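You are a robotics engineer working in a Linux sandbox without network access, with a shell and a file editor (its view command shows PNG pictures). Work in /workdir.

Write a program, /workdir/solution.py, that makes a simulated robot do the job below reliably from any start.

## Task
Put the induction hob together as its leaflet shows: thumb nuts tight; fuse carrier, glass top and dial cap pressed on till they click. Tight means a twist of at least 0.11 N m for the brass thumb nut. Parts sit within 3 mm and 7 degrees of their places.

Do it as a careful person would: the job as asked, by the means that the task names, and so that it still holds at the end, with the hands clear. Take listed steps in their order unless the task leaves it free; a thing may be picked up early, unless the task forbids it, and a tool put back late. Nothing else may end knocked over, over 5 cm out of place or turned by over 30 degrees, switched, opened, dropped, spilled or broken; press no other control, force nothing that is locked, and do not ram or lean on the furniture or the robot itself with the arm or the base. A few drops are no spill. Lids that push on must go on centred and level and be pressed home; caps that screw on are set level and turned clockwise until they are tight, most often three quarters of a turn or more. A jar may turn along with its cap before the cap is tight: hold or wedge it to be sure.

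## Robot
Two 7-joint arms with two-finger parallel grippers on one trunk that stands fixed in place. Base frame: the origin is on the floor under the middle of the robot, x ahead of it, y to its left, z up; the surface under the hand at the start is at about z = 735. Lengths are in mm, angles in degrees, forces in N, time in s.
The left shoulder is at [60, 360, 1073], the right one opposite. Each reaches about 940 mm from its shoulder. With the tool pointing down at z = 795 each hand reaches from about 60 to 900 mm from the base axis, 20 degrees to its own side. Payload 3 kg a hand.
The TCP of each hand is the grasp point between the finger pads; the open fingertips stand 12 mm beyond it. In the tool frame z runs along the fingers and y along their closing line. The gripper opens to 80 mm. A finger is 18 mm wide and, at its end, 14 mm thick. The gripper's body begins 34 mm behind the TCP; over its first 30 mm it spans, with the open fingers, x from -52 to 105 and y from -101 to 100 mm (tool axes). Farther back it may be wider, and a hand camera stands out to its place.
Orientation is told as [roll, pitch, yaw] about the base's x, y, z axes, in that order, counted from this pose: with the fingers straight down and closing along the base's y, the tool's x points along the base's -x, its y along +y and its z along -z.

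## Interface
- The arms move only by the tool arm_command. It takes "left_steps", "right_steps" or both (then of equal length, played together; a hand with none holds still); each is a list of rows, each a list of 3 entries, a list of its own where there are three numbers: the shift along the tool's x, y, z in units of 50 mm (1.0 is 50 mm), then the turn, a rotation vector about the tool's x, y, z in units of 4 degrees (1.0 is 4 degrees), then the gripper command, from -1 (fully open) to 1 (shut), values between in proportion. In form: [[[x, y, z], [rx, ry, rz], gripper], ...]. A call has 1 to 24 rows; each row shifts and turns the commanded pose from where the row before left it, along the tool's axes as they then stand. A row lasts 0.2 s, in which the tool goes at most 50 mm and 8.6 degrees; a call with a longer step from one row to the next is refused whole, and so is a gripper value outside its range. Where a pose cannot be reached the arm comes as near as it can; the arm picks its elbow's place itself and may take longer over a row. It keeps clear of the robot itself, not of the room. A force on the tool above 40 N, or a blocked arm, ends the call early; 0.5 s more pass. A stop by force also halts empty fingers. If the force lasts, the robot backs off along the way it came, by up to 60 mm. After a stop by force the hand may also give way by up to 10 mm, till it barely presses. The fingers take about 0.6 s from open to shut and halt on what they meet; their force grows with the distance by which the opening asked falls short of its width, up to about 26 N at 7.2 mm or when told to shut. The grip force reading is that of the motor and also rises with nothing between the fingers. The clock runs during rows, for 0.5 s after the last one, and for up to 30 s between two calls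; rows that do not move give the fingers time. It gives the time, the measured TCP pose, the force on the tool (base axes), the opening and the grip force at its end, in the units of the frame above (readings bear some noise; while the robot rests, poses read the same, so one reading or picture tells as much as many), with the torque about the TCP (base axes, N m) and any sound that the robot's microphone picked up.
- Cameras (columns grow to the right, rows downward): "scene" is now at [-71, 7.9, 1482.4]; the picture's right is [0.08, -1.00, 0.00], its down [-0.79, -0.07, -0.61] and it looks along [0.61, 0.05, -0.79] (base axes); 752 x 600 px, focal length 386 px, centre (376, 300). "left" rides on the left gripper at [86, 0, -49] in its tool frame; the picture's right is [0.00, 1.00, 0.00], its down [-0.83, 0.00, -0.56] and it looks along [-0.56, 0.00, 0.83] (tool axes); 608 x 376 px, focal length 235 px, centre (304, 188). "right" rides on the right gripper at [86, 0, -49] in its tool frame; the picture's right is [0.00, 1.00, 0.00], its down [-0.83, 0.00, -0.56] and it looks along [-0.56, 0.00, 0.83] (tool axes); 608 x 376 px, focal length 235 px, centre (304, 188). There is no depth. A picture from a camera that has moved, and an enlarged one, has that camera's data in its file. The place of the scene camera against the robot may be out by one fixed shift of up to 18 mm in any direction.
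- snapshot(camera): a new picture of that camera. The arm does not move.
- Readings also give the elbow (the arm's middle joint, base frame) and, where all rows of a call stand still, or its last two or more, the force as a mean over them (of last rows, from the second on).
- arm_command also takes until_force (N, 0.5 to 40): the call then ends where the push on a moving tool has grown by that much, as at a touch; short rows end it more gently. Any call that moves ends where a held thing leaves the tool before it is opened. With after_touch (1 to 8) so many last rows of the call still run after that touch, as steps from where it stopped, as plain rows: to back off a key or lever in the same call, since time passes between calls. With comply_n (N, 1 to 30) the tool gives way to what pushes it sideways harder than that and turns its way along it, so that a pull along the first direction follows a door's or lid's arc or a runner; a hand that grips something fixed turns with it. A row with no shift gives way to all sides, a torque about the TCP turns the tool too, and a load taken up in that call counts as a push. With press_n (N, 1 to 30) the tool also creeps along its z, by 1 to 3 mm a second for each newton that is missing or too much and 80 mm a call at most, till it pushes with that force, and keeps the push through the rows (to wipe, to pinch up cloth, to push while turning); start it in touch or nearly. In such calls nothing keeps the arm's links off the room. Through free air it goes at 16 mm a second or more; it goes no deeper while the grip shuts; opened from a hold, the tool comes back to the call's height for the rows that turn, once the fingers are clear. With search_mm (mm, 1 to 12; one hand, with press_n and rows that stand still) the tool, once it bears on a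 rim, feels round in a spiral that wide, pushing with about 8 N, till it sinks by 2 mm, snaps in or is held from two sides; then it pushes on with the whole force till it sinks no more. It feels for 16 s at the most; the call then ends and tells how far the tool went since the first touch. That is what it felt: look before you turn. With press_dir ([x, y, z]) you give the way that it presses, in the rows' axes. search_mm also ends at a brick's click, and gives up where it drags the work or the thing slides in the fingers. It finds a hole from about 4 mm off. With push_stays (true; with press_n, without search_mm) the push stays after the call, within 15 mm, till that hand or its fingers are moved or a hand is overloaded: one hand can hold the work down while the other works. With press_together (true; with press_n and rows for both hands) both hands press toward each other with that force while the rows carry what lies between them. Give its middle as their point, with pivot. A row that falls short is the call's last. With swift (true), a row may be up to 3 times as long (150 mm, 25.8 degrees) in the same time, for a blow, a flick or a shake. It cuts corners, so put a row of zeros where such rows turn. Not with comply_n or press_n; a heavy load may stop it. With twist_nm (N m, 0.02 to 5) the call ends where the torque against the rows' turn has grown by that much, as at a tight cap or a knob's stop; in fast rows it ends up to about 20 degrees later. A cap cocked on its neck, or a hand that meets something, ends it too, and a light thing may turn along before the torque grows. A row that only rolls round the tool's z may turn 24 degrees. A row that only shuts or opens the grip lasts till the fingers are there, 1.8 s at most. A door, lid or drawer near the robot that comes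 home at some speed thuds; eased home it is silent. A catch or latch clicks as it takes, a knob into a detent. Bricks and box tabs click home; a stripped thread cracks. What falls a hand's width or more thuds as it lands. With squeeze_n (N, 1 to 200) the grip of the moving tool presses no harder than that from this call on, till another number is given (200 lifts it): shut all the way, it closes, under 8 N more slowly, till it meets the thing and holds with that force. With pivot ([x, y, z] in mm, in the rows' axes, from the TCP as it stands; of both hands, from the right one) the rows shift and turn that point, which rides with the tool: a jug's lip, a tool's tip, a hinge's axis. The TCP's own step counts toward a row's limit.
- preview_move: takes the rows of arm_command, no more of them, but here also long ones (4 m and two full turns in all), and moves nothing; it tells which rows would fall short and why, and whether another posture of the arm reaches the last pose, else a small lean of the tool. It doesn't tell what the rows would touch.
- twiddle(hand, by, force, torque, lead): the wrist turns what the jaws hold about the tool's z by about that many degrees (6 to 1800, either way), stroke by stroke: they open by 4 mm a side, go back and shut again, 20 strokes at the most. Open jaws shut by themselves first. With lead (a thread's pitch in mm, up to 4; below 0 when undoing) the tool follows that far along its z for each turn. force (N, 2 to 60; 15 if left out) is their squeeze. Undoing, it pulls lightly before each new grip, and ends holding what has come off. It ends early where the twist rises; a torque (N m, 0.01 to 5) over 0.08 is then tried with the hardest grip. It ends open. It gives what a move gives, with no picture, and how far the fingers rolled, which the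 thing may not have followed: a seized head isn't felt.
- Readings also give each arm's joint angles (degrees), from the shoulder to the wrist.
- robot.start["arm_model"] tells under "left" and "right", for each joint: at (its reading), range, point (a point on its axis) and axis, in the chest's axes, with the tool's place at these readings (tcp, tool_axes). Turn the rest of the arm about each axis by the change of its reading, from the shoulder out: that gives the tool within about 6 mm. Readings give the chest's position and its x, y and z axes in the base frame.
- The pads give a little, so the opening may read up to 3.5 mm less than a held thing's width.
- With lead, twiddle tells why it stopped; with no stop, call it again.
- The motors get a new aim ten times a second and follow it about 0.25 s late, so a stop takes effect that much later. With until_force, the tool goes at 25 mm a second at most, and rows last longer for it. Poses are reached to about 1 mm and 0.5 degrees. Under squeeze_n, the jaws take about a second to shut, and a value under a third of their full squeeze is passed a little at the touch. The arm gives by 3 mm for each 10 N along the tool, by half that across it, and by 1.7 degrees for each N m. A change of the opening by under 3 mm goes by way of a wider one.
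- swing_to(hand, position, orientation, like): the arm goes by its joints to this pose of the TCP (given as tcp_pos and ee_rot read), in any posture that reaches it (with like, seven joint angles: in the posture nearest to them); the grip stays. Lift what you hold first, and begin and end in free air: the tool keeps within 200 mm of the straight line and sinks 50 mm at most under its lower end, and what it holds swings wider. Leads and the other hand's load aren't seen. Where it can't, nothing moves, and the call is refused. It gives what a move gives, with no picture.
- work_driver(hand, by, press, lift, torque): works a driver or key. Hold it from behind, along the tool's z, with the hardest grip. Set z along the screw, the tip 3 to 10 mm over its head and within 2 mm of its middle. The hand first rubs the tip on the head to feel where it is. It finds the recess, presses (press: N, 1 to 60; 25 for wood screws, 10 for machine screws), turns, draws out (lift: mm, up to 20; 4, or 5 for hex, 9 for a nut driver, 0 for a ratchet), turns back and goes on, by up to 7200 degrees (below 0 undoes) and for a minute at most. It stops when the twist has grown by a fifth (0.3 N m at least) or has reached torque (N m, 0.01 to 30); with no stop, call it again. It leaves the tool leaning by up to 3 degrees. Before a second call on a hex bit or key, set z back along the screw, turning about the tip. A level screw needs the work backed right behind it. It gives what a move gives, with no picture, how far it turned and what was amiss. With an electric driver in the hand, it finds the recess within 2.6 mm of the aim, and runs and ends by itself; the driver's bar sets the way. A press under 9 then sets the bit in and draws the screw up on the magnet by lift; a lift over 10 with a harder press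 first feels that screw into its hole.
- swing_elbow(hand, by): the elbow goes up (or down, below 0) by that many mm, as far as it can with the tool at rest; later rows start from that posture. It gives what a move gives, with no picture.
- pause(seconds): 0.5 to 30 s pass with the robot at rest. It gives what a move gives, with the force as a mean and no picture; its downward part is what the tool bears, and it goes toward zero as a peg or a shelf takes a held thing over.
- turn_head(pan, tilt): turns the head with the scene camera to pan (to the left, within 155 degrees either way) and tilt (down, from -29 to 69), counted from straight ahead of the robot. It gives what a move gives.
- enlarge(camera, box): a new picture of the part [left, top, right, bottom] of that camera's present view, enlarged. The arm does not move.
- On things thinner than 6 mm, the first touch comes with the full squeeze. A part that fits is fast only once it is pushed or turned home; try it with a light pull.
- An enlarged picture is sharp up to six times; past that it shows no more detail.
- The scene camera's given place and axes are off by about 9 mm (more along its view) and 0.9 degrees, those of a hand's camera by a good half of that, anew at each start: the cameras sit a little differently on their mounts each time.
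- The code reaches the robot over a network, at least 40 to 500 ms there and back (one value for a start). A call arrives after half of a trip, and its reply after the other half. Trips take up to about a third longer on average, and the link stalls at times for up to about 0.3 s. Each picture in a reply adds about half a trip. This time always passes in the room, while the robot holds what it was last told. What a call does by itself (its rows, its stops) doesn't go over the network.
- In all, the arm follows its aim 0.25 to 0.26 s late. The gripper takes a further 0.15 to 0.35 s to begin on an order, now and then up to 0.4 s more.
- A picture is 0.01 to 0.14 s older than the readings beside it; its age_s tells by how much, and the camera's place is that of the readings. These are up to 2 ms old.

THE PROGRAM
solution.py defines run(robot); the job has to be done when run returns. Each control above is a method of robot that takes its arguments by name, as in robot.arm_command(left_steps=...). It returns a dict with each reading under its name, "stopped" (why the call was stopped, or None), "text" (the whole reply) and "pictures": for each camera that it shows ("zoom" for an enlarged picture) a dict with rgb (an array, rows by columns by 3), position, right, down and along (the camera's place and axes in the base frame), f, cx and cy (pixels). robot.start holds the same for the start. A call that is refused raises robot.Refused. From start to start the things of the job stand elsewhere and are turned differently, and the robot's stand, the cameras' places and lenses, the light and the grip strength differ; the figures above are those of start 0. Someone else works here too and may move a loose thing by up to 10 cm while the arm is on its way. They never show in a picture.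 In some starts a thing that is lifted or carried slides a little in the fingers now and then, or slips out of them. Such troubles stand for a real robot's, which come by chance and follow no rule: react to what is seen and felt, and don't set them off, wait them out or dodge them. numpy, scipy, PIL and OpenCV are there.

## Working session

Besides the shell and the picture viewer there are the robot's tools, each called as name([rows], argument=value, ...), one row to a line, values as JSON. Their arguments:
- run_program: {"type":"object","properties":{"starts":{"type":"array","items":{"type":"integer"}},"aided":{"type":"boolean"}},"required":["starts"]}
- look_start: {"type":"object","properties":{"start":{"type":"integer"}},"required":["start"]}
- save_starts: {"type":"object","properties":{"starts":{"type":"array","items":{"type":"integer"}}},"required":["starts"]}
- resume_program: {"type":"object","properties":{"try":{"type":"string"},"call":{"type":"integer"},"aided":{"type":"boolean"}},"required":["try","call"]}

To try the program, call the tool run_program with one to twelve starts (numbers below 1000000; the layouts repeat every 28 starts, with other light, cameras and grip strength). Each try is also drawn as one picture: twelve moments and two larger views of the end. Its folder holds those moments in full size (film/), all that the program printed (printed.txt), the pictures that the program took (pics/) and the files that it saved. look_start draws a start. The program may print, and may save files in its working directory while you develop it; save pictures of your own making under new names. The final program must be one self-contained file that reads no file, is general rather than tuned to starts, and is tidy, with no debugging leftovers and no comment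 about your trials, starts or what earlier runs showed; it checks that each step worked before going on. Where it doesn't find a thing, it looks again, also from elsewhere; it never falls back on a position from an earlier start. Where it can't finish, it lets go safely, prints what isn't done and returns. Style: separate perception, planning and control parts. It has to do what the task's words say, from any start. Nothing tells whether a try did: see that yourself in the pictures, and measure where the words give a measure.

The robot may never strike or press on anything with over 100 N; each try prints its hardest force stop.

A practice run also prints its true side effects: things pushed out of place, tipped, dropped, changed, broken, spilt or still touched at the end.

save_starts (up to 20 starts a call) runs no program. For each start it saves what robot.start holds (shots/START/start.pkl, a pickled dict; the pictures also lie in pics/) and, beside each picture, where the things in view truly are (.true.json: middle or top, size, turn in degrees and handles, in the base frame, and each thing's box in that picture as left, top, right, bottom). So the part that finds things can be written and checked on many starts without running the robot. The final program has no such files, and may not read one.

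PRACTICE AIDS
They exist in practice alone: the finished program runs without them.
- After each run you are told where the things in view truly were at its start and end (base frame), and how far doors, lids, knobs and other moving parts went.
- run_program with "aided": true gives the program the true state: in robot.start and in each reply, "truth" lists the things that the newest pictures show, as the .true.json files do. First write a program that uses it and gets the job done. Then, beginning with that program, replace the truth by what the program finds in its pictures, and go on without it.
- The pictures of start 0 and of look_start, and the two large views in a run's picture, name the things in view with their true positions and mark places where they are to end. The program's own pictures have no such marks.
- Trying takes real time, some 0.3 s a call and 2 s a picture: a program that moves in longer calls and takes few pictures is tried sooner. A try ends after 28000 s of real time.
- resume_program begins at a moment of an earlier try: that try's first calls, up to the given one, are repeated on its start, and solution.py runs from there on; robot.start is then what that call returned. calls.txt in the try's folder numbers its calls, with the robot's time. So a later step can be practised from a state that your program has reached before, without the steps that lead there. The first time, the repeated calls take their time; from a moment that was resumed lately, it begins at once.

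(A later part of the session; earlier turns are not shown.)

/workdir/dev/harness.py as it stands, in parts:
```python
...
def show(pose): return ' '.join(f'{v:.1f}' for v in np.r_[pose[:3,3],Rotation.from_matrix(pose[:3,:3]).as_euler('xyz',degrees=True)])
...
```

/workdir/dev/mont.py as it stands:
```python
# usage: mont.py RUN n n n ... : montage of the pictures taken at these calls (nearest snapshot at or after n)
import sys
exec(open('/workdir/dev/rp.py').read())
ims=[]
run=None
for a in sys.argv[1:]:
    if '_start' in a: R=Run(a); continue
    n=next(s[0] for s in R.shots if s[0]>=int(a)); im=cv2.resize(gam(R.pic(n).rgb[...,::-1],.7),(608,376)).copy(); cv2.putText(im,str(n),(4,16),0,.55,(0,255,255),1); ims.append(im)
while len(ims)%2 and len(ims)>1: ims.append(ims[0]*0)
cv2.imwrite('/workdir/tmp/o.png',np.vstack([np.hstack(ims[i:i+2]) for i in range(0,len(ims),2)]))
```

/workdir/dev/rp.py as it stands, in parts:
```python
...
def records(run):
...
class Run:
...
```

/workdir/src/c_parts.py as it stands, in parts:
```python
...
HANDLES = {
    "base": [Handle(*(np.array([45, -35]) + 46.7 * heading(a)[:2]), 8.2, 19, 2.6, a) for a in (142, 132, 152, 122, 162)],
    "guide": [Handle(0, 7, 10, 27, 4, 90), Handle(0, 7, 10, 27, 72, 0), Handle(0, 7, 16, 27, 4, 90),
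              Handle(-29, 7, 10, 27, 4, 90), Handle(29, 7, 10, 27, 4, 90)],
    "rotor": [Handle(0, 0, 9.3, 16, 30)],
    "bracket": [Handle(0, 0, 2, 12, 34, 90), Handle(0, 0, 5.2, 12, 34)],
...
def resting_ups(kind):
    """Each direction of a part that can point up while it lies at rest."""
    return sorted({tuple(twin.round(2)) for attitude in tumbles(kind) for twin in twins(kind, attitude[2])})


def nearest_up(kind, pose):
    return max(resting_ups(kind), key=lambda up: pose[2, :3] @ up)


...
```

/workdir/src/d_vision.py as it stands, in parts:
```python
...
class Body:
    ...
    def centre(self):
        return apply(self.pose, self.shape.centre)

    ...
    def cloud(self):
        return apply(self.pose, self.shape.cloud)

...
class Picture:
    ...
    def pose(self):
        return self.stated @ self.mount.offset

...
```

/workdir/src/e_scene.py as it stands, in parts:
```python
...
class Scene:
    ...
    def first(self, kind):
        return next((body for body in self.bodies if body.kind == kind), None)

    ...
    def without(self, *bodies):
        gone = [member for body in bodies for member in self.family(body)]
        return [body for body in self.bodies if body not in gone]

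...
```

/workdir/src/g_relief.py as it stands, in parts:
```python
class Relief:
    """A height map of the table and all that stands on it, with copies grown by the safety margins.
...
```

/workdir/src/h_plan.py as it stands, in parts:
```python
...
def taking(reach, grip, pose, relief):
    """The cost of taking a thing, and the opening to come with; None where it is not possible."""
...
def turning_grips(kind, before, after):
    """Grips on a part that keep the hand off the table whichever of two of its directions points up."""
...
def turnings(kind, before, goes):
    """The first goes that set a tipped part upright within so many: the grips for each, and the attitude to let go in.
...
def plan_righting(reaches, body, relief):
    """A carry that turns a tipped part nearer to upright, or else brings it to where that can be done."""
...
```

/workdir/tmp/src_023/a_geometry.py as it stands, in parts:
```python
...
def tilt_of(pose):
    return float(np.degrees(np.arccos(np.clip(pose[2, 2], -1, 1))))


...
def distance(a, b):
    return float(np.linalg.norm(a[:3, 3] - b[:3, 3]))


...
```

run_program(starts=[86,93,85,97,96,88,106,108,111,95], aided=true)

```text
start 86: the program ran to its end; ended at 1850 s after 942 calls; force stops 0; side effects: none; picture: runs/029_start86/film.png
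truly, at the start (base frame, mm): hob base middle [834.0, -304.0, 761.0], turned -180.0 degrees; hob fan rotor middle [666.0, -530.0, 743.0], turned 175.0 degrees; hob fan bracket middle [789.0, -122.0, 741.0], turned 12.0 degrees; air guide middle [631.0, -636.0, 748.0], turned 14.0 degrees; hob main board middle [459.0, -580.0, 746.0], turned 173.0 degrees; hob heat sink middle [430.0, -774.0, 749.0], turned 178.0 degrees; mains inlet middle [548.0, -140.0, 745.0], turned -100.0 degrees; vent grille middle [619.0, -725.0, 747.0], turned 140.0 degrees; hob coil middle [833.0, -518.0, 744.0], turned -178.0 degrees; heat sensor middle [368.0, -485.0, 743.0], turned -114.0 degrees; green key board middle [465.0, -662.0, 752.0], turned -91.0 degrees; display module middle [339.0, -594.0, 744.0], turned 19.0 degrees; red fuse carrier middle [421.0, -146.0, 744.0], turned 63.0 degrees; brass thumb nut middle [486.0, -114.0, 741.0], turned -128.0 degrees; brass thumb nut middle [610.0, -154.0, 741.0], turned 44.0 degrees; hob glass top middle [502.0, -320.0, 778.0], turned -180.0 degrees
truly, at the end (base frame, mm): hob base middle [797.0, -286.0, 761.0], turned 152.0 degrees; air guide middle [638.0, -657.0, 737.0], turned 19.0 degrees; green key board middle [690.0, -228.0, 796.0], turned 152.0 degrees; hob glass top middle [797.0, -286.0, 788.0], turned 152.0 degrees; hob dial cap middle [710.0, -191.0, 811.0], turned 120.0 degrees

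start 93: the program ran to its end; ended at 1922 s after 920 calls; force stops 1, the hardest at 40 N; side effects: none; picture: runs/029_start93/film.png
truly, at the start (base frame, mm): hob base middle [812.0, -44.0, 761.0], turned -180.0 degrees; hob fan rotor middle [661.0, -264.0, 743.0], turned 174.0 degrees; hob fan bracket middle [777.0, 109.0, 741.0], turned 179.0 degrees; air guide middle [617.0, -349.0, 748.0], turned -20.0 degrees; hob main board middle [417.0, -335.0, 746.0], turned -178.0 degrees; hob heat sink middle [514.0, -251.0, 753.0], turned 174.0 degrees; mains inlet middle [280.0, -270.0, 745.0], turned 108.0 degrees; vent grille middle [552.0, -540.0, 747.0], turned -83.0 degrees; hob coil middle [846.0, -264.0, 744.0], turned 176.0 degrees; heat sensor middle [498.0, -480.0, 743.0], turned -39.0 degrees; green key board middle [372.0, -490.0, 752.0], turned -154.0 degrees; red fuse carrier middle [573.0, -470.0, 744.0], turned 171.0 degrees; brass thumb nut middle [887.0, 131.0, 741.0], turned 100.0 degrees; brass thumb nut middle [640.0, 111.0, 741.0], turned 131.0 degrees; hob glass top middle [452.0, -70.0, 778.0], turned -180.0 degrees; hob dial cap middle [578.0, 104.0, 743.0], turned 3.0 degrees
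truly, at the end (base frame, mm): hob base middle [452.0, -64.0, 820.0], turned -179.0 degrees; hob fan rotor middle [406.0, -30.0, 810.0], turned -176.0 degrees; hob fan bracket middle [406.0, -30.0, 825.0], turned 1.0 degrees; hob main board middle [502.0, -127.0, 817.0], turned -180.0 degrees; hob heat sink middle [710.0, -113.0, 752.0], turned 180.0 degrees; mains inlet middle [383.0, -165.0, 820.0], turned -179.0 degrees; vent grille middle [596.0, -8.0, 818.0], turned 0.0 degrees; hob coil middle [483.0, -54.0, 840.0], turned -179.0 degrees; heat sensor middle [480.0, -63.0, 848.0], turned -154.0 degrees; green key board middle [331.0, -65.0, 855.0], turned -179.0 degrees; display module middle [331.0, -95.0, 843.0], turned 0.0 degrees; red fuse carrier middle [542.0, -149.0, 817.0], turned -180.0 degrees; brass thumb nut middle [572.0, -63.0, 842.0], turned 54.0 degrees; brass thumb nut middle [447.0, 22.0, 842.0], turned 165.0 degrees; brass thumb nut middle [397.0, -104.0, 842.0], turned 24.0 degrees; hob glass top middle [452.0, -69.0, 778.0], turned -180.0 degrees

start 85: the program ran to its end; ended at 1933 s after 967 calls; force stops 2, the hardest at 40 N; side effects: none; picture: runs/029_start85/film.png
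truly, at the start (base frame, mm): hob base middle [830.0, 5.0, 761.0], turned -180.0 degrees; hob fan rotor middle [674.0, -265.0, 743.0], turned -172.0 degrees; hob fan bracket middle [875.0, 166.0, 741.0], turned -179.0 degrees; air guide middle [598.0, -485.0, 748.0], turned -139.0 degrees; hob main board middle [450.0, -275.0, 746.0], turned -180.0 degrees; hob heat sink middle [336.0, -242.0, 749.0], turned 95.0 degrees; mains inlet middle [358.0, 146.0, 745.0], turned 168.0 degrees; vent grille middle [527.0, -466.0, 747.0], turned 166.0 degrees; hob coil middle [838.0, -218.0, 744.0], turned -180.0 degrees; heat sensor middle [630.0, -364.0, 743.0], turned 156.0 degrees; green key board middle [438.0, -350.0, 752.0], turned -91.0 degrees; display module middle [508.0, -188.0, 748.0], turned 180.0 degrees; red fuse carrier middle [372.0, -170.0, 744.0], turned 123.0 degrees; brass thumb nut middle [691.0, -134.0, 741.0], turned 122.0 degrees; brass thumb nut middle [633.0, 140.0, 741.0], turned -76.0 degrees; brass thumb nut middle [547.0, 154.0, 741.0], turned 157.0 degrees
truly, at the end (base frame, mm): hob base middle [447.0, -387.0, 761.0], turned -90.0 degrees; vent grille middle [392.0, -242.0, 759.0], turned -90.0 degrees; hob glass top middle [447.0, -387.0, 788.0], turned -90.0 degrees; hob dial cap middle [404.0, -508.0, 811.0], turned 104.0 degrees

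start 97: the program ran to its end; ended at 1878 s after 955 calls; force stops 0; side effects: none; picture: runs/029_start97/film.png
truly, at the start (base frame, mm): hob base middle [787.0, -48.0, 761.0], turned -179.0 degrees; hob fan rotor middle [647.0, -299.0, 743.0], turned -148.0 degrees; hob fan bracket middle [805.0, 106.0, 741.0], turned 171.0 degrees; air guide middle [391.0, -503.0, 748.0], turned 127.0 degrees; hob main board middle [423.0, -323.0, 746.0], turned 176.0 degrees; hob heat sink middle [504.0, -236.0, 753.0], turned 179.0 degrees; mains inlet middle [427.0, 134.0, 745.0], turned 171.0 degrees; vent grille middle [528.0, -474.0, 747.0], turned 98.0 degrees; hob coil middle [825.0, -278.0, 744.0], turned 180.0 degrees; heat sensor middle [550.0, -429.0, 743.0], turned -142.0 degrees; green key board middle [429.0, -408.0, 752.0], turned -92.0 degrees; display module middle [288.0, -416.0, 744.0], turned 82.0 degrees; red fuse carrier middle [313.0, -276.0, 744.0], turned 78.0 degrees; brass thumb nut middle [706.0, 96.0, 741.0], turned -3.0 degrees; brass thumb nut middle [603.0, 23.0, 741.0], turned 112.0 degrees; brass thumb nut middle [553.0, 96.0, 741.0], turned -77.0 degrees
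truly, at the end (base frame, mm): hob base middle [714.0, -125.0, 761.0], turned 78.0 degrees; mains inlet middle [631.0, -35.0, 761.0], turned 78.0 degrees; hob glass top middle [714.0, -125.0, 788.0], turned 78.0 degrees; hob dial cap middle [781.0, -15.0, 811.0], turned -36.0 degrees

start 96: the program ran to its end; ended at 1573 s after 820 calls; force stops 0; side effects: none; picture: runs/029_start96/film.png
truly, at the start (base frame, mm): hob base middle [709.0, 314.0, 761.0], turned -136.0 degrees; hob fan rotor middle [778.0, 59.0, 743.0], turned -141.0 degrees; hob fan bracket middle [598.0, 422.0, 741.0], turned 39.0 degrees; air guide middle [780.0, -63.0, 748.0], turned 49.0 degrees; hob main board middle [654.0, -159.0, 746.0], turned -135.0 degrees; hob heat sink middle [709.0, -37.0, 750.0], turned 51.0 degrees; mains inlet middle [320.0, 100.0, 745.0], turned -164.0 degrees; vent grille middle [800.0, -246.0, 747.0], turned 6.0 degrees; hob coil middle [912.0, 182.0, 744.0], turned -140.0 degrees; heat sensor middle [844.0, -4.0, 743.0], turned -138.0 degrees; green key board middle [694.0, -225.0, 752.0], turned -43.0 degrees; display module middle [709.0, -349.0, 744.0], turned 130.0 degrees; red fuse carrier middle [524.0, -155.0, 744.0], turned 77.0 degrees; brass thumb nut middle [252.0, 88.0, 741.0], turned -152.0 degrees; brass thumb nut middle [435.0, 239.0, 741.0], turned 116.0 degrees; brass thumb nut middle [473.0, 288.0, 741.0], turned -40.0 degrees
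truly, at the end (base frame, mm): hob base middle [724.0, -198.0, 761.0], turned -136.0 degrees; vent grille middle [790.0, -58.0, 759.0], turned 44.0 degrees; hob glass top middle [724.0, -198.0, 788.0], turned -136.0 degrees; hob dial cap middle [608.0, -251.0, 811.0], turned -152.0 degrees

start 88: the program ran to its end; ended at 1849 s after 1021 calls; force stops 0; side effects: none; picture: runs/029_start88/film.png
truly, at the start (base frame, mm): hob base middle [724.0, 306.0, 761.0], turned -134.0 degrees; hob fan rotor middle [767.0, 42.0, 743.0], turned -135.0 degrees; hob fan bracket middle [633.0, 431.0, 741.0], turned -136.0 degrees; air guide middle [786.0, -49.0, 748.0], turned -136.0 degrees; hob main board middle [652.0, -172.0, 746.0], turned -129.0 degrees; hob heat sink middle [677.0, -16.0, 753.0], turned -135.0 degrees; mains inlet middle [312.0, 97.0, 745.0], turned -116.0 degrees; vent grille middle [815.0, -156.0, 747.0], turned -158.0 degrees; hob coil middle [888.0, 155.0, 744.0], turned -135.0 degrees; heat sensor middle [594.0, -99.0, 744.0], turned -135.0 degrees; green key board middle [714.0, -231.0, 752.0], turned 141.0 degrees; display module middle [873.0, -288.0, 744.0], turned -43.0 degrees; red fuse carrier middle [556.0, -221.0, 744.0], turned 148.0 degrees; brass thumb nut middle [562.0, 193.0, 741.0], turned -93.0 degrees; brass thumb nut middle [484.0, 268.0, 741.0], turned 76.0 degrees; hob glass top middle [493.0, 33.0, 778.0], turned -137.0 degrees
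truly, at the end (base frame, mm): hob base middle [673.0, 339.0, 761.0], turned -138.0 degrees; hob glass top middle [673.0, 339.0, 788.0], turned -138.0 degrees; hob dial cap middle [555.0, 288.0, 811.0], turned 105.0 degrees

start 106: the program ran to its end; ended at 2119 s after 1013 calls; force stops 0; side effects: none; picture: runs/029_start106/film.png
truly, at the start (base frame, mm): hob base middle [737.0, 317.0, 761.0], turned -135.0 degrees; hob fan rotor middle [750.0, 31.0, 743.0], turned -139.0 degrees; hob fan bracket middle [644.0, 433.0, 741.0], turned -135.0 degrees; air guide middle [833.0, -212.0, 748.0], turned 52.0 degrees; hob main board middle [645.0, -188.0, 746.0], turned 47.0 degrees; hob heat sink middle [664.0, -28.0, 753.0], turned -134.0 degrees; mains inlet middle [338.0, 146.0, 745.0], turned -119.0 degrees; vent grille middle [832.0, -68.0, 747.0], turned 35.0 degrees; hob coil middle [900.0, 166.0, 744.0], turned -134.0 degrees; green key board middle [728.0, -323.0, 752.0], turned -140.0 degrees; display module middle [739.0, -116.0, 744.0], turned -76.0 degrees; red fuse carrier middle [819.0, -146.0, 744.0], turned 27.0 degrees; brass thumb nut middle [484.0, 219.0, 741.0], turned 134.0 degrees; brass thumb nut middle [549.0, 361.0, 741.0], turned -179.0 degrees; brass thumb nut middle [435.0, 226.0, 741.0], turned -5.0 degrees; hob glass top middle [492.0, 39.0, 778.0], turned -136.0 degrees
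truly, at the end (base frame, mm): hob base middle [681.0, 342.0, 761.0], turned -137.0 degrees; hob glass top middle [681.0, 341.0, 787.0], turned -137.0 degrees; hob dial cap middle [565.0, 290.0, 811.0], turned -63.0 degrees

start 108: the program ran to its end; ended at 2174 s after 960 calls; force stops 0; side effects: none; picture: runs/029_start108/film.png
truly, at the start (base frame, mm): hob base middle [725.0, 308.0, 761.0], turned -135.0 degrees; hob fan rotor middle [738.0, 48.0, 743.0], turned -136.0 degrees; hob fan bracket middle [611.0, 414.0, 741.0], turned -138.0 degrees; air guide middle [781.0, -96.0, 748.0], turned -139.0 degrees; hob main board middle [654.0, -159.0, 746.0], turned -135.0 degrees; hob heat sink middle [657.0, -25.0, 753.0], turned -139.0 degrees; vent grille middle [847.0, -58.0, 747.0], turned -136.0 degrees; hob coil middle [909.0, 168.0, 744.0], turned -127.0 degrees; heat sensor middle [823.0, -130.0, 743.0], turned 43.0 degrees; green key board middle [790.0, -256.0, 752.0], turned -59.0 degrees; display module middle [776.0, -21.0, 744.0], turned 121.0 degrees; red fuse carrier middle [716.0, -237.0, 744.0], turned 19.0 degrees; brass thumb nut middle [280.0, 76.0, 741.0], turned -159.0 degrees; brass thumb nut middle [495.0, 261.0, 741.0], turned -115.0 degrees; brass thumb nut middle [507.0, 319.0, 741.0], turned 33.0 degrees; hob glass top middle [475.0, 51.0, 778.0], turned -137.0 degrees
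truly, at the end (base frame, mm): hob base middle [682.0, 340.0, 761.0], turned -139.0 degrees; hob glass top middle [682.0, 340.0, 788.0], turned -139.0 degrees; hob dial cap middle [563.0, 292.0, 811.0], turned -143.0 degrees

start 111: the program ran to its end; ended at 1873 s after 959 calls; force stops 0; side effects: none; picture: runs/029_start111/film.png
truly, at the start (base frame, mm): hob base middle [733.0, 310.0, 761.0], turned -133.0 degrees; hob fan rotor middle [779.0, 21.0, 743.0], turned -127.0 degrees; hob fan bracket middle [605.0, 397.0, 741.0], turned -134.0 degrees; air guide middle [731.0, -82.0, 748.0], turned -52.0 degrees; hob main board middle [644.0, -167.0, 746.0], turned -130.0 degrees; hob heat sink middle [871.0, -135.0, 749.0], turned -65.0 degrees; mains inlet middle [256.0, 86.0, 745.0], turned -39.0 degrees; vent grille middle [719.0, -327.0, 747.0], turned 7.0 degrees; hob coil middle [901.0, 164.0, 744.0], turned -133.0 degrees; heat sensor middle [513.0, -167.0, 743.0], turned -151.0 degrees; green key board middle [706.0, -225.0, 752.0], turned -45.0 degrees; display module middle [873.0, -270.0, 744.0], turned -17.0 degrees; red fuse carrier middle [810.0, -99.0, 744.0], turned 41.0 degrees; brass thumb nut middle [553.0, 219.0, 741.0], turned -147.0 degrees; brass thumb nut middle [325.0, 105.0, 741.0], turned -31.0 degrees; brass thumb nut middle [406.0, 215.0, 741.0], turned 165.0 degrees
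truly, at the end (base frame, mm): hob base middle [667.0, 301.0, 761.0], turned -48.0 degrees; hob glass top middle [667.0, 301.0, 788.0], turned -48.0 degrees; hob dial cap middle [717.0, 183.0, 811.0], turned -126.0 degrees

start 95: the program ran to its end; ended at 1756 s after 829 calls; force stops 1, the hardest at 40 N; side effects: none; picture: runs/029_start95/film.png
truly, at the start (base frame, mm): hob base middle [742.0, 313.0, 761.0], turned -136.0 degrees; hob fan rotor middle [802.0, 56.0, 743.0], turned -106.0 degrees; hob fan bracket middle [655.0, 465.0, 741.0], turned 31.0 degrees; air guide middle [801.0, -91.0, 748.0], turned -124.0 degrees; hob main board middle [668.0, -186.0, 746.0], turned -142.0 degrees; hob heat sink middle [877.0, -114.0, 749.0], turned -54.0 degrees; mains inlet middle [308.0, 117.0, 745.0], turned -132.0 degrees; vent grille middle [838.0, -184.0, 747.0], turned 25.0 degrees; hob coil middle [920.0, 186.0, 744.0], turned -136.0 degrees; heat sensor middle [526.0, -204.0, 743.0], turned -165.0 degrees; green key board middle [786.0, -272.0, 752.0], turned -108.0 degrees; display module middle [684.0, -299.0, 744.0], turned 118.0 degrees; red fuse carrier middle [546.0, -153.0, 744.0], turned -151.0 degrees; brass thumb nut middle [584.0, 398.0, 741.0], turned 86.0 degrees; brass thumb nut middle [554.0, 328.0, 741.0], turned 170.0 degrees; brass thumb nut middle [465.0, 236.0, 741.0], turned -51.0 degrees
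truly, at the end (base frame, mm): hob base middle [736.0, -202.0, 761.0], turned -139.0 degrees; vent grille middle [810.0, -66.0, 759.0], turned -139.0 degrees; hob glass top middle [736.0, -202.0, 788.0], turned -140.0 degrees; hob dial cap middle [617.0, -248.0, 811.0], turned -83.0 degrees
```

```bash
cd /workdir; for s in 86 93 85 97 96 88 106 108 111 95; do echo "== $s"; grep -E "END|TROUBLE|GIVE|Error|find_again ->" runs/029_start$s/log.txt | cut -c1-175; done
```

```text
== 86
[168 293s] TROUBLE the guide is not where it was @ seat:2597 bring:2571 travel:2142 play:2081 check_load:2089
[170 296s] find_again -> 634.3 -645.2 744.4 120.3 -0.0 19.0 vs truth [0.1 0.8 0.6] yaw -0.0 tilt 120
[170 296s] TROUBLE the guide has fallen over and can't be set upright @ mount:3037 seat:2596 fetch:2439 set_upright:2502
[171 299s] TROUBLE the guide has fallen over and can't be set upright @ mount:3037 seat:2596 fetch:2439 set_upright:2502
[171 299s] TROUBLE the guide has fallen over and can't be set upright @ mount:3037 seat:2596 fetch:2439 set_upright:2502
[171 299s] GIVE UP g guide
[247 394s] TROUBLE the main board is not where it was @ grasp:2542 move:2099 play:2081 check_load:2089
[250 398s] find_again -> 460.0 -580.0 735.1 0.0 0.0 172.1 vs truth [-0.   0.   0.7] yaw 0.1 tilt 0
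[598 1122s] TROUBLE the nut does not come tight @ <module>:74 run:3220 run:2928 mount:3041 tighten:2689
[699 1459s] TROUBLE the display is not where it was @ seat:2596 fetch:2443 take:2521 grasp:2538
[702 1462s] find_again -> 395.0 -600.0 735.7 0.0 31.0 -151.0 vs truth [-0.1 -0.3  0.5] yaw 0.0 tilt 30
[718 1483s] TROUBLE the display has slid in the fingers @ run:3220 run:2928 mount:3037 seat:2600 line_up:2620
[844 1700s] TROUBLE the hands were stopped with the glass @ run:2928 close:3082 put_on:2876 lower:2830 carry:2806
[858 1725s] TROUBLE the glass does not click @ _run_code:88 <module>:74 run:3220 run:2928 close:3090
[942 1850s] END undone ['guide']
== 93
[233 403s] TROUBLE the display is not where it was @ set_down:2587 descend:2125 move:2099 play:2081 check_load:2089
[236 407s] find_again -> 536.7 -331.6 735.6 -0.0 31.0 175.6 vs truth [ 0.1 -0.2  0.3] yaw 0.6 tilt 30
[484 770s] TROUBLE the sink is not where it was @ set_down:2584 bring:2571 travel:2142 play:2081 check_load:2089
[507 798s] find_again -> 419.8 -247.4 772.7 -178.2 0.2 179.7 vs truth [-0.1  0.1 -0.3] yaw -0.3 tilt 180
[526 855s] TROUBLE the right hand does not get to its goal @ set_upright:2503 set_down:2587 descend:2125 move:2101 fail:2095
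[527 856s] TROUBLE the sink is not where it was @ run:2936 back_off:2943 rise:2131 play:2081 check_load:2089
[527 856s] GIVE UP g sink
[764 1351s] TROUBLE the nut is not where it was @ seat:2597 bring:2571 travel:2142 play:2081 check_load:2089
[767 1356s] find_again -> 699.7 83.5 735.0 0.0 0.0 -0.0 vs truth [-0.3 -0.5 -0. ] yaw -0.0 tilt 0
[918 1854s] TROUBLE there is no place on the table for the base @ _run_code:88 <module>:74 run:3220 run:2928 lower_base:3071
[919 1887s] TROUBLE there is no place on the table for the base @ _run_code:88 <module>:74 run:3220 run:2928 lower_base:3071
[919 1887s] TROUBLE there is no place on the table for the base @ _run_code:88 <module>:74 run:3220 run:2928 lower_base:3071
[919 1887s] TROUBLE there is no place on the table for the base @ _run_code:88 <module>:74 run:3220 run:2928 lower_base:3071
[919 1887s] GIVE UP g ()
[920 1922s] END undone ['sink', 'glass', 'cap']
== 85
[85 175s] TROUBLE there is no free place for the fuse @ clear_round_glass:3008 clear_crowded:2985 clear_away:2980 put_aside:2473
[114 228s] TROUBLE there is no free place for the fuse @ clear_round_glass:3008 clear_crowded:2985 clear_away:2980 put_aside:2473
[816 1674s] TROUBLE the hands did not close on the base @ run:2928 lower_base:3076 lay:2856 take:2792
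[831 1718s] TROUBLE the hands did not close on the base @ run:2928 lower_base:3076 lay:2856 take:2792
[967 1933s] END undone []
== 97
[955 1878s] END undone []
== 96
[820 1573s] END undone []
== 88
[92 181s] TROUBLE there is no free place for the nut @ clear_round_glass:3008 clear_crowded:2985 clear_away:2980 put_aside:2473
[530 784s] TROUBLE the grille has slid in the fingers @ mount:3037 seat:2603 lower:2639 line_up:2620
[1021 1849s] END undone []
== 106
[93 196s] TROUBLE there is no free place for the nut @ clear_round_glass:3008 clear_crowded:2985 clear_away:2980 put_aside:2473
[622 1036s] TROUBLE the coil is not where it was @ fetch:2447 put_aside:2471 take:2521 grasp:2538
[625 1040s] find_again -> 830.8 220.1 735.0 0.0 0.0 -132.9 vs truth [-0.4  0.  -0.5] yaw 0.1 tilt 0
[1013 2119s] END undone []
== 108
[332 675s] TROUBLE the bracket is not where it was @ seat:2597 bring:2571 travel:2142 play:2081 check_load:2089
[335 680s] find_again -> 600.4 340.3 735.0 0.0 0.0 41.6 vs truth [0.4 0.3 0.1] yaw -0.4 tilt 0
[960 2174s] END undone []
== 111
[301 513s] TROUBLE the main board is not where it was @ seat:2597 bring:2571 travel:2142 play:2081 check_load:2089
[304 517s] find_again -> 640.1 -157.6 734.9 0.0 0.0 -131.9 vs truth [-0.9 -0.6  0.5] yaw 0.1 tilt 0
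[631 1108s] TROUBLE the nut is not where it was @ set_down:2584 bring:2571 travel:2142 play:2081 check_load:2089
[634 1113s] find_again -> 342.5 122.7 734.9 -0.0 0.0 0.0 vs truth [-1.5 -0.3 -0.1] yaw 0.0 tilt 0
[959 1873s] END undone []
== 95
[463 777s] TROUBLE the sensor is not where it was @ seat:2596 fetch:2443 take:2521 grasp:2538
[466 782s] find_again -> 605.4 -259.7 735.0 0.0 0.0 0.0 vs truth [ 0.4 -0.7  0.5] yaw 0.0 tilt 0
[829 1756s] END undone []
```

```bash
cd /workdir && python3 - <<'E'
exec(open('/workdir/dev/rp.py').read())
R=Run('029_start86','s_01roto.json'); sc=R.scene
g=sc.first('guide')
print([(b.kind,b.centre.round()) for b in sc.bodies if distance(b.pose,g.pose)<260 and b not in sc.parents])
print(show(g.pose), nearest_up('guide',g.pose))
for kind in HANDLES:
    if kind in('base','glass','coil'): continue
    for up in resting_ups(kind):
        if up[2]<0.75:
            t=time.time(); o=[len(turnings(kind,up,goes)) for goes in (1,2,3)]
            print(kind,np.array(up),o,[len(g) for g,_ in next(filter(None,(turnings(kind,up,n) for n in(1,2,3))),[])],len(turning_grips(kind,up,up)),round(time.time()-t))
g=sc.first('guide')
print(bool(plan_righting(R.reaches,g,Relief(sc.table,[]))))
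E
python3 dev/mont.py 029_start86 170; sed -n '/^\[484 /,/^\[528 /p' runs/029_start93/log.txt | cut -c1-250
```

```text
[('rack', array([ 505., -490.,  740.])), ('key board', array([ 465., -662.,  752.])), ('coil', array([ 832., -518.,  744.])), ('main board', array([ 459., -580.,  747.])), ('guide', array([ 638., -656.,  738.])), ('sink', array([ 430., -774.,  749.])), ('grille', array([ 619., -725.,  747.])), ('nut', array([ 584., -574.,  741.]))]
[ 634.3  -645.18  744.41  120.26   -0.     18.96] (np.float64(-0.0), np.float64(0.86), np.float64(-0.5))
guide [-1.  0.  0.] [3, 3, 7] [7, 7, 7] 56 13
guide [ 0. -1.  0.] [0, 8, 8] [6, 6, 6, 6, 7, 7, 7, 7] 58 1
guide [-0.    0.86 -0.5 ] [1, 1, 1] [3] 35 0
guide [1. 0. 0.] [3, 3, 7] [7, 7, 7] 56 6
rotor [ 0.  0. -1.] [0, 0, 0] [] 0 1
bracket [-0.11  0.99  0.  ] [0, 0, 0] [] 60 3
bracket [ 0.  0. -1.] [0, 0, 0] [] 56 1
bracket [ 0.11 -0.99  0.  ] [0, 0, 0] [] 63 3
main board [ 0.   -0.11 -0.99] [0, 0, 0] [] 0 1
fuse [-1. -0.  0.] [4, 12, 16] [4, 14, 18, 24] 132 8
fuse [-0. -1.  0.] [3, 11, 14] [3, 5, 9] 102 2
fuse [ 0.  0. -1.] [0, 14, 14] [4, 4, 8, 8, 10, 10, 7, 7, 12, 12, 11, 11, 16, 16] 72 0
fuse [0. 1. 0.] [3, 11, 14] [3, 5, 9] 102 1
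fuse [1. 0. 0.] [4, 12, 16] [4, 14, 18, 24] 132 1
sink [-1.  0.  0.] [4, 12, 16] [7, 16, 21, 27] 93 26
sink [-0. -1.  0.] [9, 17, 21] [16, 14, 6, 12, 8, 12, 8, 9, 2] 78 9
sink [ 0.  0. -1.] [0, 16, 16] [6, 6, 7, 7, 11, 11, 10, 10, 14, 14, 12, 12, 17, 17, 14, 14] 78 1
sink [0. 1. 0.] [9, 17, 21] [16, 14, 6, 12, 8, 12, 8, 9, 2] 78 3
sink [ 1. -0.  0.] [4, 12, 16] [7, 16, 21, 27] 64 4
grille [-1.  0.  0.] [0, 4, 4] [1, 1, 1, 1] 10 11
grille [ 0. -1.  0.] [4, 4, 10] [20, 37, 44, 50] 98 7
grille [-0.  1.  0.] [4, 4, 10] [19, 37, 44, 51] 98 7
grille [ 1. -0.  0.] [0, 4, 4] [1, 1, 1, 1] 10 0
inlet [-1.  0.  0.] [4, 12, 16] [5, 14, 20, 24] 132 16
inlet [ 0. -1.  0.] [3, 11, 15] [10, 14, 18] 114 3
inlet [ 0.   -0.1  -0.99] [0, 15, 15] [4, 4, 5, 10, 8, 8, 13, 11, 11, 4, 8, 13, 13, 17, 12] 74 1
inlet [-0.  1.  0.] [3, 11, 13] [8, 13, 17] 112 1
inlet [1. 0. 0.] [4, 12, 16] [5, 14, 20, 24] 132 2
sensor [-0. -1.  0.] [3, 7, 10] [4, 7, 10] 36 7
sensor [-0.   -0.87  0.5 ] [4, 8, 9] [13, 16, 19, 22] 37 2
sensor [ 0.  0. -1.] [0, 5, 5] [4, 4, 6, 6, 2] 68 1
sensor [0.   0.87 0.5 ] [4, 8, 9] [13, 16, 20, 22] 37 0
sensor [0. 1. 0.] [3, 7, 10] [4, 7, 10] 36 1
nut [-0. -1.  0.] [3, 3, 3] [5, 11, 15] 70 1
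nut [0. 1. 0.] [3, 3, 3] [5, 11, 15] 70 1
key board [-0.92  0.   -0.4 ] [0, 0, 0] [] 0 0
key board [-0.28 -0.21 -0.94] [0, 0, 0] [] 0 0
key board [ 0.   -0.25 -0.97] [0, 0, 0] [] 0 1
key board [ 0.28 -0.21 -0.94] [0, 0, 0] [] 0 0
key board [ 0.92  0.   -0.4 ] [0, 0, 0] [] 0 0
display [-1. -0.  0.] [6, 14, 17] [13, 10, 8, 6, 2, 1] 110 20
display [ 0. -1.  0.] [4, 16, 20] [4, 12, 18, 22] 134 3
display [-0.   -0.85  0.53] [4, 8, 10] [17, 25, 31, 35] 44 1
display [ 0.  0. -1.] [0, 14, 14] [3, 3, 5, 5, 7, 7, 3, 5, 5, 3, 7, 7, 9, 9] 68 0
display [0.   0.85 0.53] [4, 8, 10] [17, 25, 31, 35] 44 1
display [-0.  1.  0.] [4, 16, 20] [4, 12, 18, 22] 134 2
display [1. 0. 0.] [6, 14, 17] [13, 10, 8, 6, 2, 1] 110 1
cap [-0. -1.  0.] [3, 3, 7] [11, 16, 22] 84 4
cap [ 0.  0. -1.] [0, 7, 7] [4, 4, 6, 6, 8, 8, 1] 72 0
cap [0. 1. 0.] [3, 3, 6] [11, 16, 22] 88 2
True
[484 770s]   . arm_c r z 872.0 F [0.1, -0.6, -0.6] w 0.3 stopped in row 9 (right hand): the held thing left the tool; the commanded pose is now the measured one
[484 770s] TROUBLE the sink is not where it was @ set_down:2584 bring:2571 travel:2142 play:2081 check_load:2089
[485 772s] find_again sink [ 591. -210.  862.]
[487 775s]   recognise sink 1 views: sink 0.52 @414,-249
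[507 798s] find_again -> 419.8 -247.4 772.7 -178.2 0.2 179.7 vs truth [-0.1  0.1 -0.3] yaw -0.3 tilt 180
[507 798s] set_upright sink 419.8 -247.4 772.7 -178.2 0.2 179.7
[511 831s]   fit sink 0.98 d -0.4 -0.2 0.0 0.0 0.0 0.1
[511 831s] grasp sink right lean 130 skew 0 handle 56.0 open 68 vs truth [ 0.2 -0.  -0.3] yaw -0.4 tilt 180
[514 836s]   . arm_c ('until_force', 6) r z 763.5 F [-0.5, 0.0, 0.5] w 68.1 
[515 837s]   . arm_c ('until_force', 6) r z 762.4 F [0.2, 0.3, 0.5] w 68.1 
[519 840s]   held sink 0.92/0.94/..21../0.94 d 0.2 -0.1 -0.1 0.2 0.6 -0.3 w 55.3
[519 840s] set_down sink 720.0 -127.7 752.0 -90.0 0.0 0.0
[524 852s]   held sink 0.90 d 0.0 0.1 -0.2 0.1 0.4 0.2 w 55.3
[526 855s]   . arm_c r z 783.9 F [0.0, -0.6, 0.4] w 39.6 stopped in row 1 (right hand): the force on the tool passed its limit at 40 N (the readings are from after the stop); the commanded pose is now the measured one stops so far: 1, the hardest at 
[526 855s] TROUBLE the right hand does not get to its goal @ set_upright:2503 set_down:2587 descend:2125 move:2101 fail:2095
[527 856s]   . arm_c r z 833.1 F [0.7, 0.4, 0.5] w 0.0  stops so far: 1, the hardest at 40 N
[527 856s] TROUBLE the sink is not where it was @ run:2936 back_off:2943 rise:2131 play:2081 check_load:2089
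[527 856s] GIVE UP g sink
[528 858s]   . arm_c r z 884.1 F [-0.5, -0.3, -0.2] w 0.0  stops so far: 1, the hardest at 40 N
```

```bash
cd /workdir && cat dev/drops.py | head -30; for r in 024 025 028 029; do python3 dev/drops.py $r; done 2>&1 | cut -c1-170; python3 - <<'E'
exec(open('/workdir/dev/rp.py').read())
for name,k,r in records('029_start93'):
    if 519<=r.get('n',0)<=527 and 'right_tcp_pos' in r: print(r['n'],name,len(k.get('right_steps',[])),r['right_tcp_pos'],r['right_ee_rot'],r['right_joint angles'],r['right_force'],r['right_wrist_torque'],r['right_gripper_width'])
E
python3 dev/mont.py 029_start93 523 524
```

```text
import json,re,sys,glob,numpy as np
for f in sorted(glob.glob(f'/workdir/runs/{sys.argv[1]}_start*/log.txt')):
    R={}
    for l in open(f.replace('log.txt','replies.jsonl')):
        try: name,k,r=json.loads(l)
        except: break
        R[r['n']]=(name,k,r)
    g=None
    for l in open(f):
        m=re.match(r'\[(\d+) (\d+)s\] grasp (.*) (left|right) lean (\d+)',l)
        if m: g=m
        m=re.match(r'\[(\d+) (\d+)s.*TROUBLE the ([a-z ]+) is not.*check_load',l)
        if m:
            n=int(m[1]); name,k,r=R[n]; s=g[4]; p=next(R[i][2] for i in range(n-1,0,-1) if i in R and s+'_tcp_pos' in R[i][2])
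            shut=next((R[i][2] for i in range(int(g[1]),n) if i in R and R[i][0]=='arm_command' and R[i][1].get(s+'_steps',[[0,0,0]])[0][2]==1),None)
            print(f.split('/')[-2][4:],n,m[3],'lean',g[5],'t since grip',round(r['clock']-shut['clock'],1),'rows',len(k.get(s+'_steps',[])),'from',np.round(p[s+'_tcp_pos']),'to',np.round(r[s+'_tcp_pos']),np.round(r[s+'_ee_rot']),'w',p[s+'_gripper_width'],'gf',p[s+'_grasp_force'],(r['stopped'] or '')[:60],[x for x in r['text'].split('\n') if 'heard' in x])
start35 196 base lean 0 t since grip 7.8 rows 18 from [673. 349. 770.] to [632. 270. 833.] [  0.  -0. -79.] w 2.4 gf 37.6 stopped in row 8 (left hand): the held thing lef
start35 564 coil lean 19 t since grip 7.5 rows 24 from [862. 194. 772.] to [684. 134. 886.] [  0. -19. -15.] w 33.2 gf 38.1 stopped in row 15 (left hand): the held thing 
start37 613 coil lean 0 t since grip 5.2 rows 24 from [ 841. -274.  769.] to [ 762. -196.  879.] [ -0.  -0. 147.] w 33.4 gf 35.9 stopped in row 11 (right hand): the held 
start39 424 coil lean 0 t since grip 7.4 rows 24 from [751. 281. 771.] to [690. 199. 893.] [  0.  -0. -21.] w 33.2 gf 33.7 stopped in row 16 (left hand): the held thing l
start42 467 sink lean 0 t since grip 3.7 rows 24 from [748. 410. 782.] to [741. 386. 889.] [ 0. -0. 19.] w 33.1 gf 21.8 stopped in row 7 (left hand): the held thing left 
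start42 528 sink lean 0 t since grip 5.2 rows 24 from [748. 417. 781.] to [683. 252. 890.] [  7.   7. -61.] w 33.6 gf 21.9 stopped in row 15 (left hand): the held thing l
start42 667 coil lean 19 t since grip 19.0 rows 19 from [528. 149. 928.] to [707. 304. 873.] [  0. -19.  -4.] w 33.6 gf 21.8 stopped in row 16 (left hand): the held thing
start44 615 sensor lean 0 t since grip 6.9 rows 17 from [784. -80. 771.] to [560.  57. 888.] [-0.  0. 90.] w 19.2 gf 43.0 stopped in row 17 (right hand): the held thing l
start43 582 coil lean 0 t since grip 4.3 rows 24 from [754. 298. 770.] to [733. 262. 880.] [ 0. -0. 30.] w 33.3 gf 43.8 stopped in row 10 (left hand): the held thing left
start46 727 nut lean 28 t since grip 8.1 rows 4 from [759. 370. 887.] to [760. 364. 808.] [ -1.  30. -61.] w 16.7 gf 42.8 stopped in row 4 (left hand): the force on the t
start48 475 coil lean 0 t since grip 7.4 rows 24 from [760. 379. 771.] to [568. 155. 890.] [   0.   -0. -149.] w 33.3 gf 41.7 stopped in row 24 (left hand): the held thin
start48 619 sensor lean 0 t since grip 5.7 rows 11 from [ 794. -150.  769.] to [ 721. -128.  781.] [0. 0. 0.] w 20.6 gf 42.3 stopped in row 7 (right hand): the held thing
start49 201 main board lean 0 t since grip 3.9 rows 14 from [ 644. -146.  771.] to [ 640. -114.  880.] [-0.  0. 45.] w 17.6 gf 33.0 stopped in row 7 (right hand): the hel
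start49 615 key board lean 0 t since grip 3.7 rows 24 from [ 818. -221.  764.] to [ 815. -218.  895.] [  0.  -0. -42.] w 15.1 gf 33.2 stopped in row 7 (right hand): the h
start50 713 coil lean 0 t since grip 6.0 rows 23 from [751. 276. 771.] to [629. 133. 887.] [   0.    0. -140.] w 33.4 gf 22.3 stopped in row 17 (left hand): the held thin
start51 490 fuse lean 0 t since grip 5.2 rows 16 from [706. 336. 769.] to [670. 225. 878.] [  0.   0. -22.] w 29.2 gf 31.7 stopped in row 12 (left hand): the held thing l
start51 666 coil lean 28 t since grip 5.8 rows 21 from [917. 276. 771.] to [804. 317. 796.] [  -2.   19. -124.] w 33.4 gf 31.5 stopped in row 17 (left hand): the held thi
start54 366 main board lean 0 t since grip 3.7 rows 16 from [ 654. -136.  772.] to [ 650. -113.  881.] [ 0.  0. 47.] w 17.3 gf 31.9 stopped in row 7 (right hand): the hel
start54 696 nut lean 0 t since grip 4.2 rows 24 from [ 751. -385.  764.] to [ 756. -300.  822.] [-0.  0.  2.] w 16.9 gf 32.0 stopped in row 8 (right hand): the held thing
start54 710 nut lean 0 t since grip 6.4 rows 23 from [ 753. -368.  763.] to [686.  -2. 864.] [ 0. -0. 54.] w 17.0 gf 32.5 stopped in row 18 (right hand): the held thing l
start54 805 key board lean 0 t since grip 3.7 rows 24 from [ 764. -241.  764.] to [ 743. -216.  872.] [ -0.  -0. 145.] w 15.4 gf 32.1 stopped in row 7 (right hand): the h
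start58 1415 sink lean 0 t since grip 4.7 rows 2 from [ 751. -250.  783.] to [ 751. -251.  783.] [  0.   0. 180.] w 12.5 gf 0.1 stopped in row 1 (right hand): the held th
start58 1666 nut lean 0 t since grip 4.3 rows 20 from [ 737. -514.  764.] to [ 711. -493.  863.] [ 0. -0. 30.] w 17.3 gf 25.3 stopped in row 7 (right hand): the held thin
start65 308 guide lean 10 t since grip 4.3 rows 24 from [ 618. -342.  772.] to [ 612. -296.  892.] [-3. -6. 13.] w 3.5 gf 28.3 stopped in row 10 (right hand): the held th
start65 567 grille lean 19 t since grip 7.0 rows 24 from [ 549. -541.  777.] to [ 640. -255. 1030.] [ -0. -18.  55.] w 2.9 gf 27.6  ['heard: thud']
start65 609 grille lean 60 t since grip 10.8 rows 1 from [ 641. -301.  783.] to [ 642. -303.  781.] [  0. -38.  60.] w 3.9 gf 0.0 stopped in row 1 (right hand): the held 
start65 936 key board lean 0 t since grip 4.5 rows 24 from [ 368. -483.  764.] to [ 414. -364.  876.] [  0.  -0. 108.] w 15.1 gf 27.7 stopped in row 12 (right hand): the 
start71 272 base lean 0 t since grip 4.2 rows 20 from [728. 309. 768.] to [693. 244. 831.] [  0.   0. -82.] w 2.3 gf 39.6 stopped in row 7 (left hand): the held thing lef
start108 332 bracket lean 0 t since grip 6.5 rows 24 from [611. 413. 764.] to [575. 260. 883.] [ 0. -0. 43.] w 32.7 gf 31.4 stopped in row 13 (left hand): the held thing 
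start111 301 main board lean 0 t since grip 5.3 rows 16 from [ 642. -148.  771.] to [ 637. -135.  879.] [ 0.  0. 49.] w 17.6 gf 27.7 stopped in row 7 (right hand): the he
start111 631 nut lean 19 t since grip 4.4 rows 24 from [324. 107. 766.] to [366. 103. 885.] [ -0. -18. -51.] w 17.2 gf 28.5 stopped in row 8 (left hand): the held thing l
start86 168 guide lean 0 t since grip 4.9 rows 24 from [ 629. -629.  773.] to [ 631. -582.  915.] [-0.  0. 38.] w 3.4 gf 30.4 stopped in row 10 (right hand): the held thi
start86 247 main board lean 0 t since grip 1.5 rows 4 from [ 474. -568.  757.] to [ 474. -568.  772.] [-0.  0. -8.] w 17.7 gf 30.4  []
start93 233 display lean 10 t since grip 14.7 rows 1 from [ 538. -331.  788.] to [ 539. -331.  788.] [-0. 10. -0.] w 36.9 gf 0.3 stopped in row 1 (right hand): the held t
start93 484 sink lean 0 t since grip 4.7 rows 13 from [ 513. -252.  777.] to [ 591. -210.  872.] [  1.   0. 108.] w 55.3 gf 39.1 stopped in row 9 (right hand): the held t
start93 527 sink lean 130 t since grip 18.1 rows 5 from [ 720. -116.  784.] to [ 720. -116.  833.] [  0. -41.  90.] w 39.6 gf 0.3  []
start93 764 nut lean 0 t since grip 4.7 rows 11 from [696.  79. 764.] to [655.  22. 856.] [  0.   0. -99.] w 16.7 gf 38.4 stopped in row 8 (left hand): the held thing lef
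520 arm_command 24 [658.7, -153.0, 908.3] [29.1, -31.7, 44.0] [54.4, 38.5, -51.3, 109.3, 80.7, 71.8, -90.1] [0.4, -0.8, -1.1] [0.01, -0.03, 0.03] 55.3
521 arm_command 5 [720.0, -116.4, 909.5] [0.5, -40.6, 89.7] [48.5, 46.7, -46.8, 93.5, 80.9, 72.6, -119.7] [0.5, -0.6, -1.9] [0.02, -0.01, 0.02] 55.3
522 arm_command 4 [719.3, -116.3, 795.8] [0.2, -40.6, 89.7] [44.0, 57.6, -40.4, 90.0, 88.3, 68.4, -126.5] [0.4, -0.9, 0.8] [0.01, 0.01, -0.01] 55.3
525 arm_command 1 [719.1, -116.3, 783.7] [0.8, -40.7, 89.7] [43.9, 59.5, -40.7, 88.7, 89.4, 69.3, -126.8] [-0.8, 1.1, 2.7] [-0.02, 0.12, 0.0] 45.5
526 arm_command 1 [720.0, -116.1, 783.9] [0.4, -41.0, 90.0] [43.8, 59.4, -40.5, 88.8, 89.6, 69.1, -127.2] [0.0, -0.6, 0.4] [0.01, 0.02, 0.0] 39.6
527 arm_command 5 [719.8, -116.5, 833.1] [0.5, -40.9, 90.0] [45.1, 53.8, -42.2, 91.4, 85.9, 70.1, -124.7] [0.7, 0.4, 0.5] [0.03, 0.03, 0.03] 0.0
```

View /workdir/tmp/o.png

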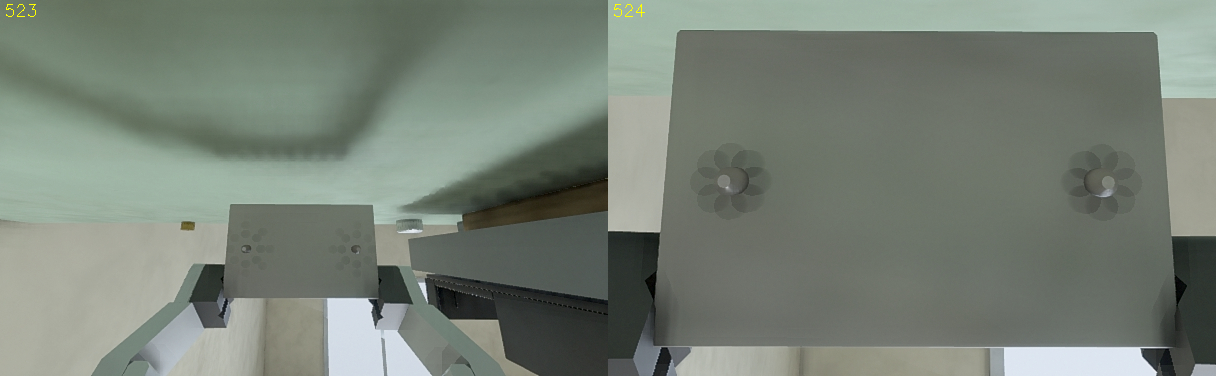

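```bash
cd /workdir && cat > tmp/g86.py <<'E'
exec(open('/workdir/dev/rp.py').read())
R=Run('029_start86','s_01roto.json'); sc=R.scene; reaches=R.reaches
g=sc.first('guide'); rel=Relief(sc.table,sc.without(g)); up=nearest_up('guide',g.pose)
for grips,att in turnings('guide',up,1):
    print('first',[(show(x.tool),x.handle.width,[bool(taking(r,x,g.pose,rel)) for r in reaches]) for x in grips],att[2])
gr=turning_grips('guide',up,up)
print([(round(tilt_of(g.pose@x.tool)),x.handle.width,bool(taking(reaches[1],x,g.pose,rel)),bool(taking(reaches[1],x,g.pose,Relief(sc.table,[])))) for x in gr])
print(g.cloud[:,2].min())
for gone in [b for b in sc.bodies if distance(b.pose,g.pose)<420 and b is not g and b not in sc.parents]:
    print(gone.kind, bool(plan_righting(R.reaches,g,Relief(sc.table,sc.without(g,gone)))))
E
python3 tmp/g86.py; python3 dev/mont.py 029_start86 170 ; python3 - <<'E'
import json,glob
for f in glob.glob('/workdir/runs/029_start*/replies.jsonl'):
    for l in open(f):
        name,k,r=json.loads(l)
        for s in('left','right'):
            st=k.get(s+'_steps')
            if st and st[-1][2]==1 and r[s+'_grasp_force']<12 and r[s+'_gripper_width']>.6: print(f.split('/')[-2],r['n'],r[s+'_gripper_width'],r[s+'_grasp_force'],(r['stopped'] or '')[:50])
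E
```

```text
first [(array([  0.,  15.,   9.,  90., -90.,   0.]), np.float64(72.0), [False, False]), (array([  0. ,  16.5,  13.5, 180. ,  70. ,  90. ]), np.float64(72.0), [False, False]), (array([  0. ,  18. ,  13.5,   0. , -85. ,  90. ]), np.float64(72.0), [False, False])] [0.   0.59 0.8 ]
[(175, np.float64(72.0), False, True), (175, np.float64(72.0), False, True), (175, np.float64(72.0), False, True), (175, np.float64(72.0), False, True), (180, np.float64(72.0), False, True), (180, np.float64(72.0), False, True), (170, np.float64(72.0), False, True), (170, np.float64(72.0), False, True), (170, np.float64(72.0), False, True), (170, np.float64(72.0), False, True), (165, np.float64(72.0), False, True), (165, np.float64(72.0), False, True), (165, np.float64(72.0), False, True), (165, np.float64(72.0), False, True), (160, np.float64(72.0), False, True), (160, np.float64(72.0), False, True), (160, np.float64(72.0), False, True), (160, np.float64(72.0), False, True), (150, np.float64(72.0), False, True), (150, np.float64(72.0), False, True), (155, np.float64(72.0), False, True), (155, np.float64(72.0), False, True), (155, np.float64(72.0), False, True), (155, np.float64(72.0), False, True), (150, np.float64(72.0), False, True), (150, np.float64(72.0), False, True), (145, np.float64(72.0), False, True), (145, np.float64(72.0), False, True), (140, np.float64(72.0), False, True), (140, np.float64(72.0), False, True), (135, np.float64(72.0), False, True), (135, np.float64(72.0), False, True), (130, np.float64(72.0), False, False), (130, np.float64(72.0), False, False), (125, np.float64(72.0), False, True)]
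735.1253216738512
glass False
base False
leaflet True
rest False
rack False
key board False
coil False
main board False
sink False
display False
sensor False
grille False
nut False
029_start93 230 36.9 0.3 
029_start93 525 45.5 0.1 
029_start93 526 39.6 0.3 stopped in row 1 (right hand): the force on the to<sys>:0: UserWarning: Gimbal lock detected. Setting third angle to zero since it is not possible to uniquely determine all angles.
```

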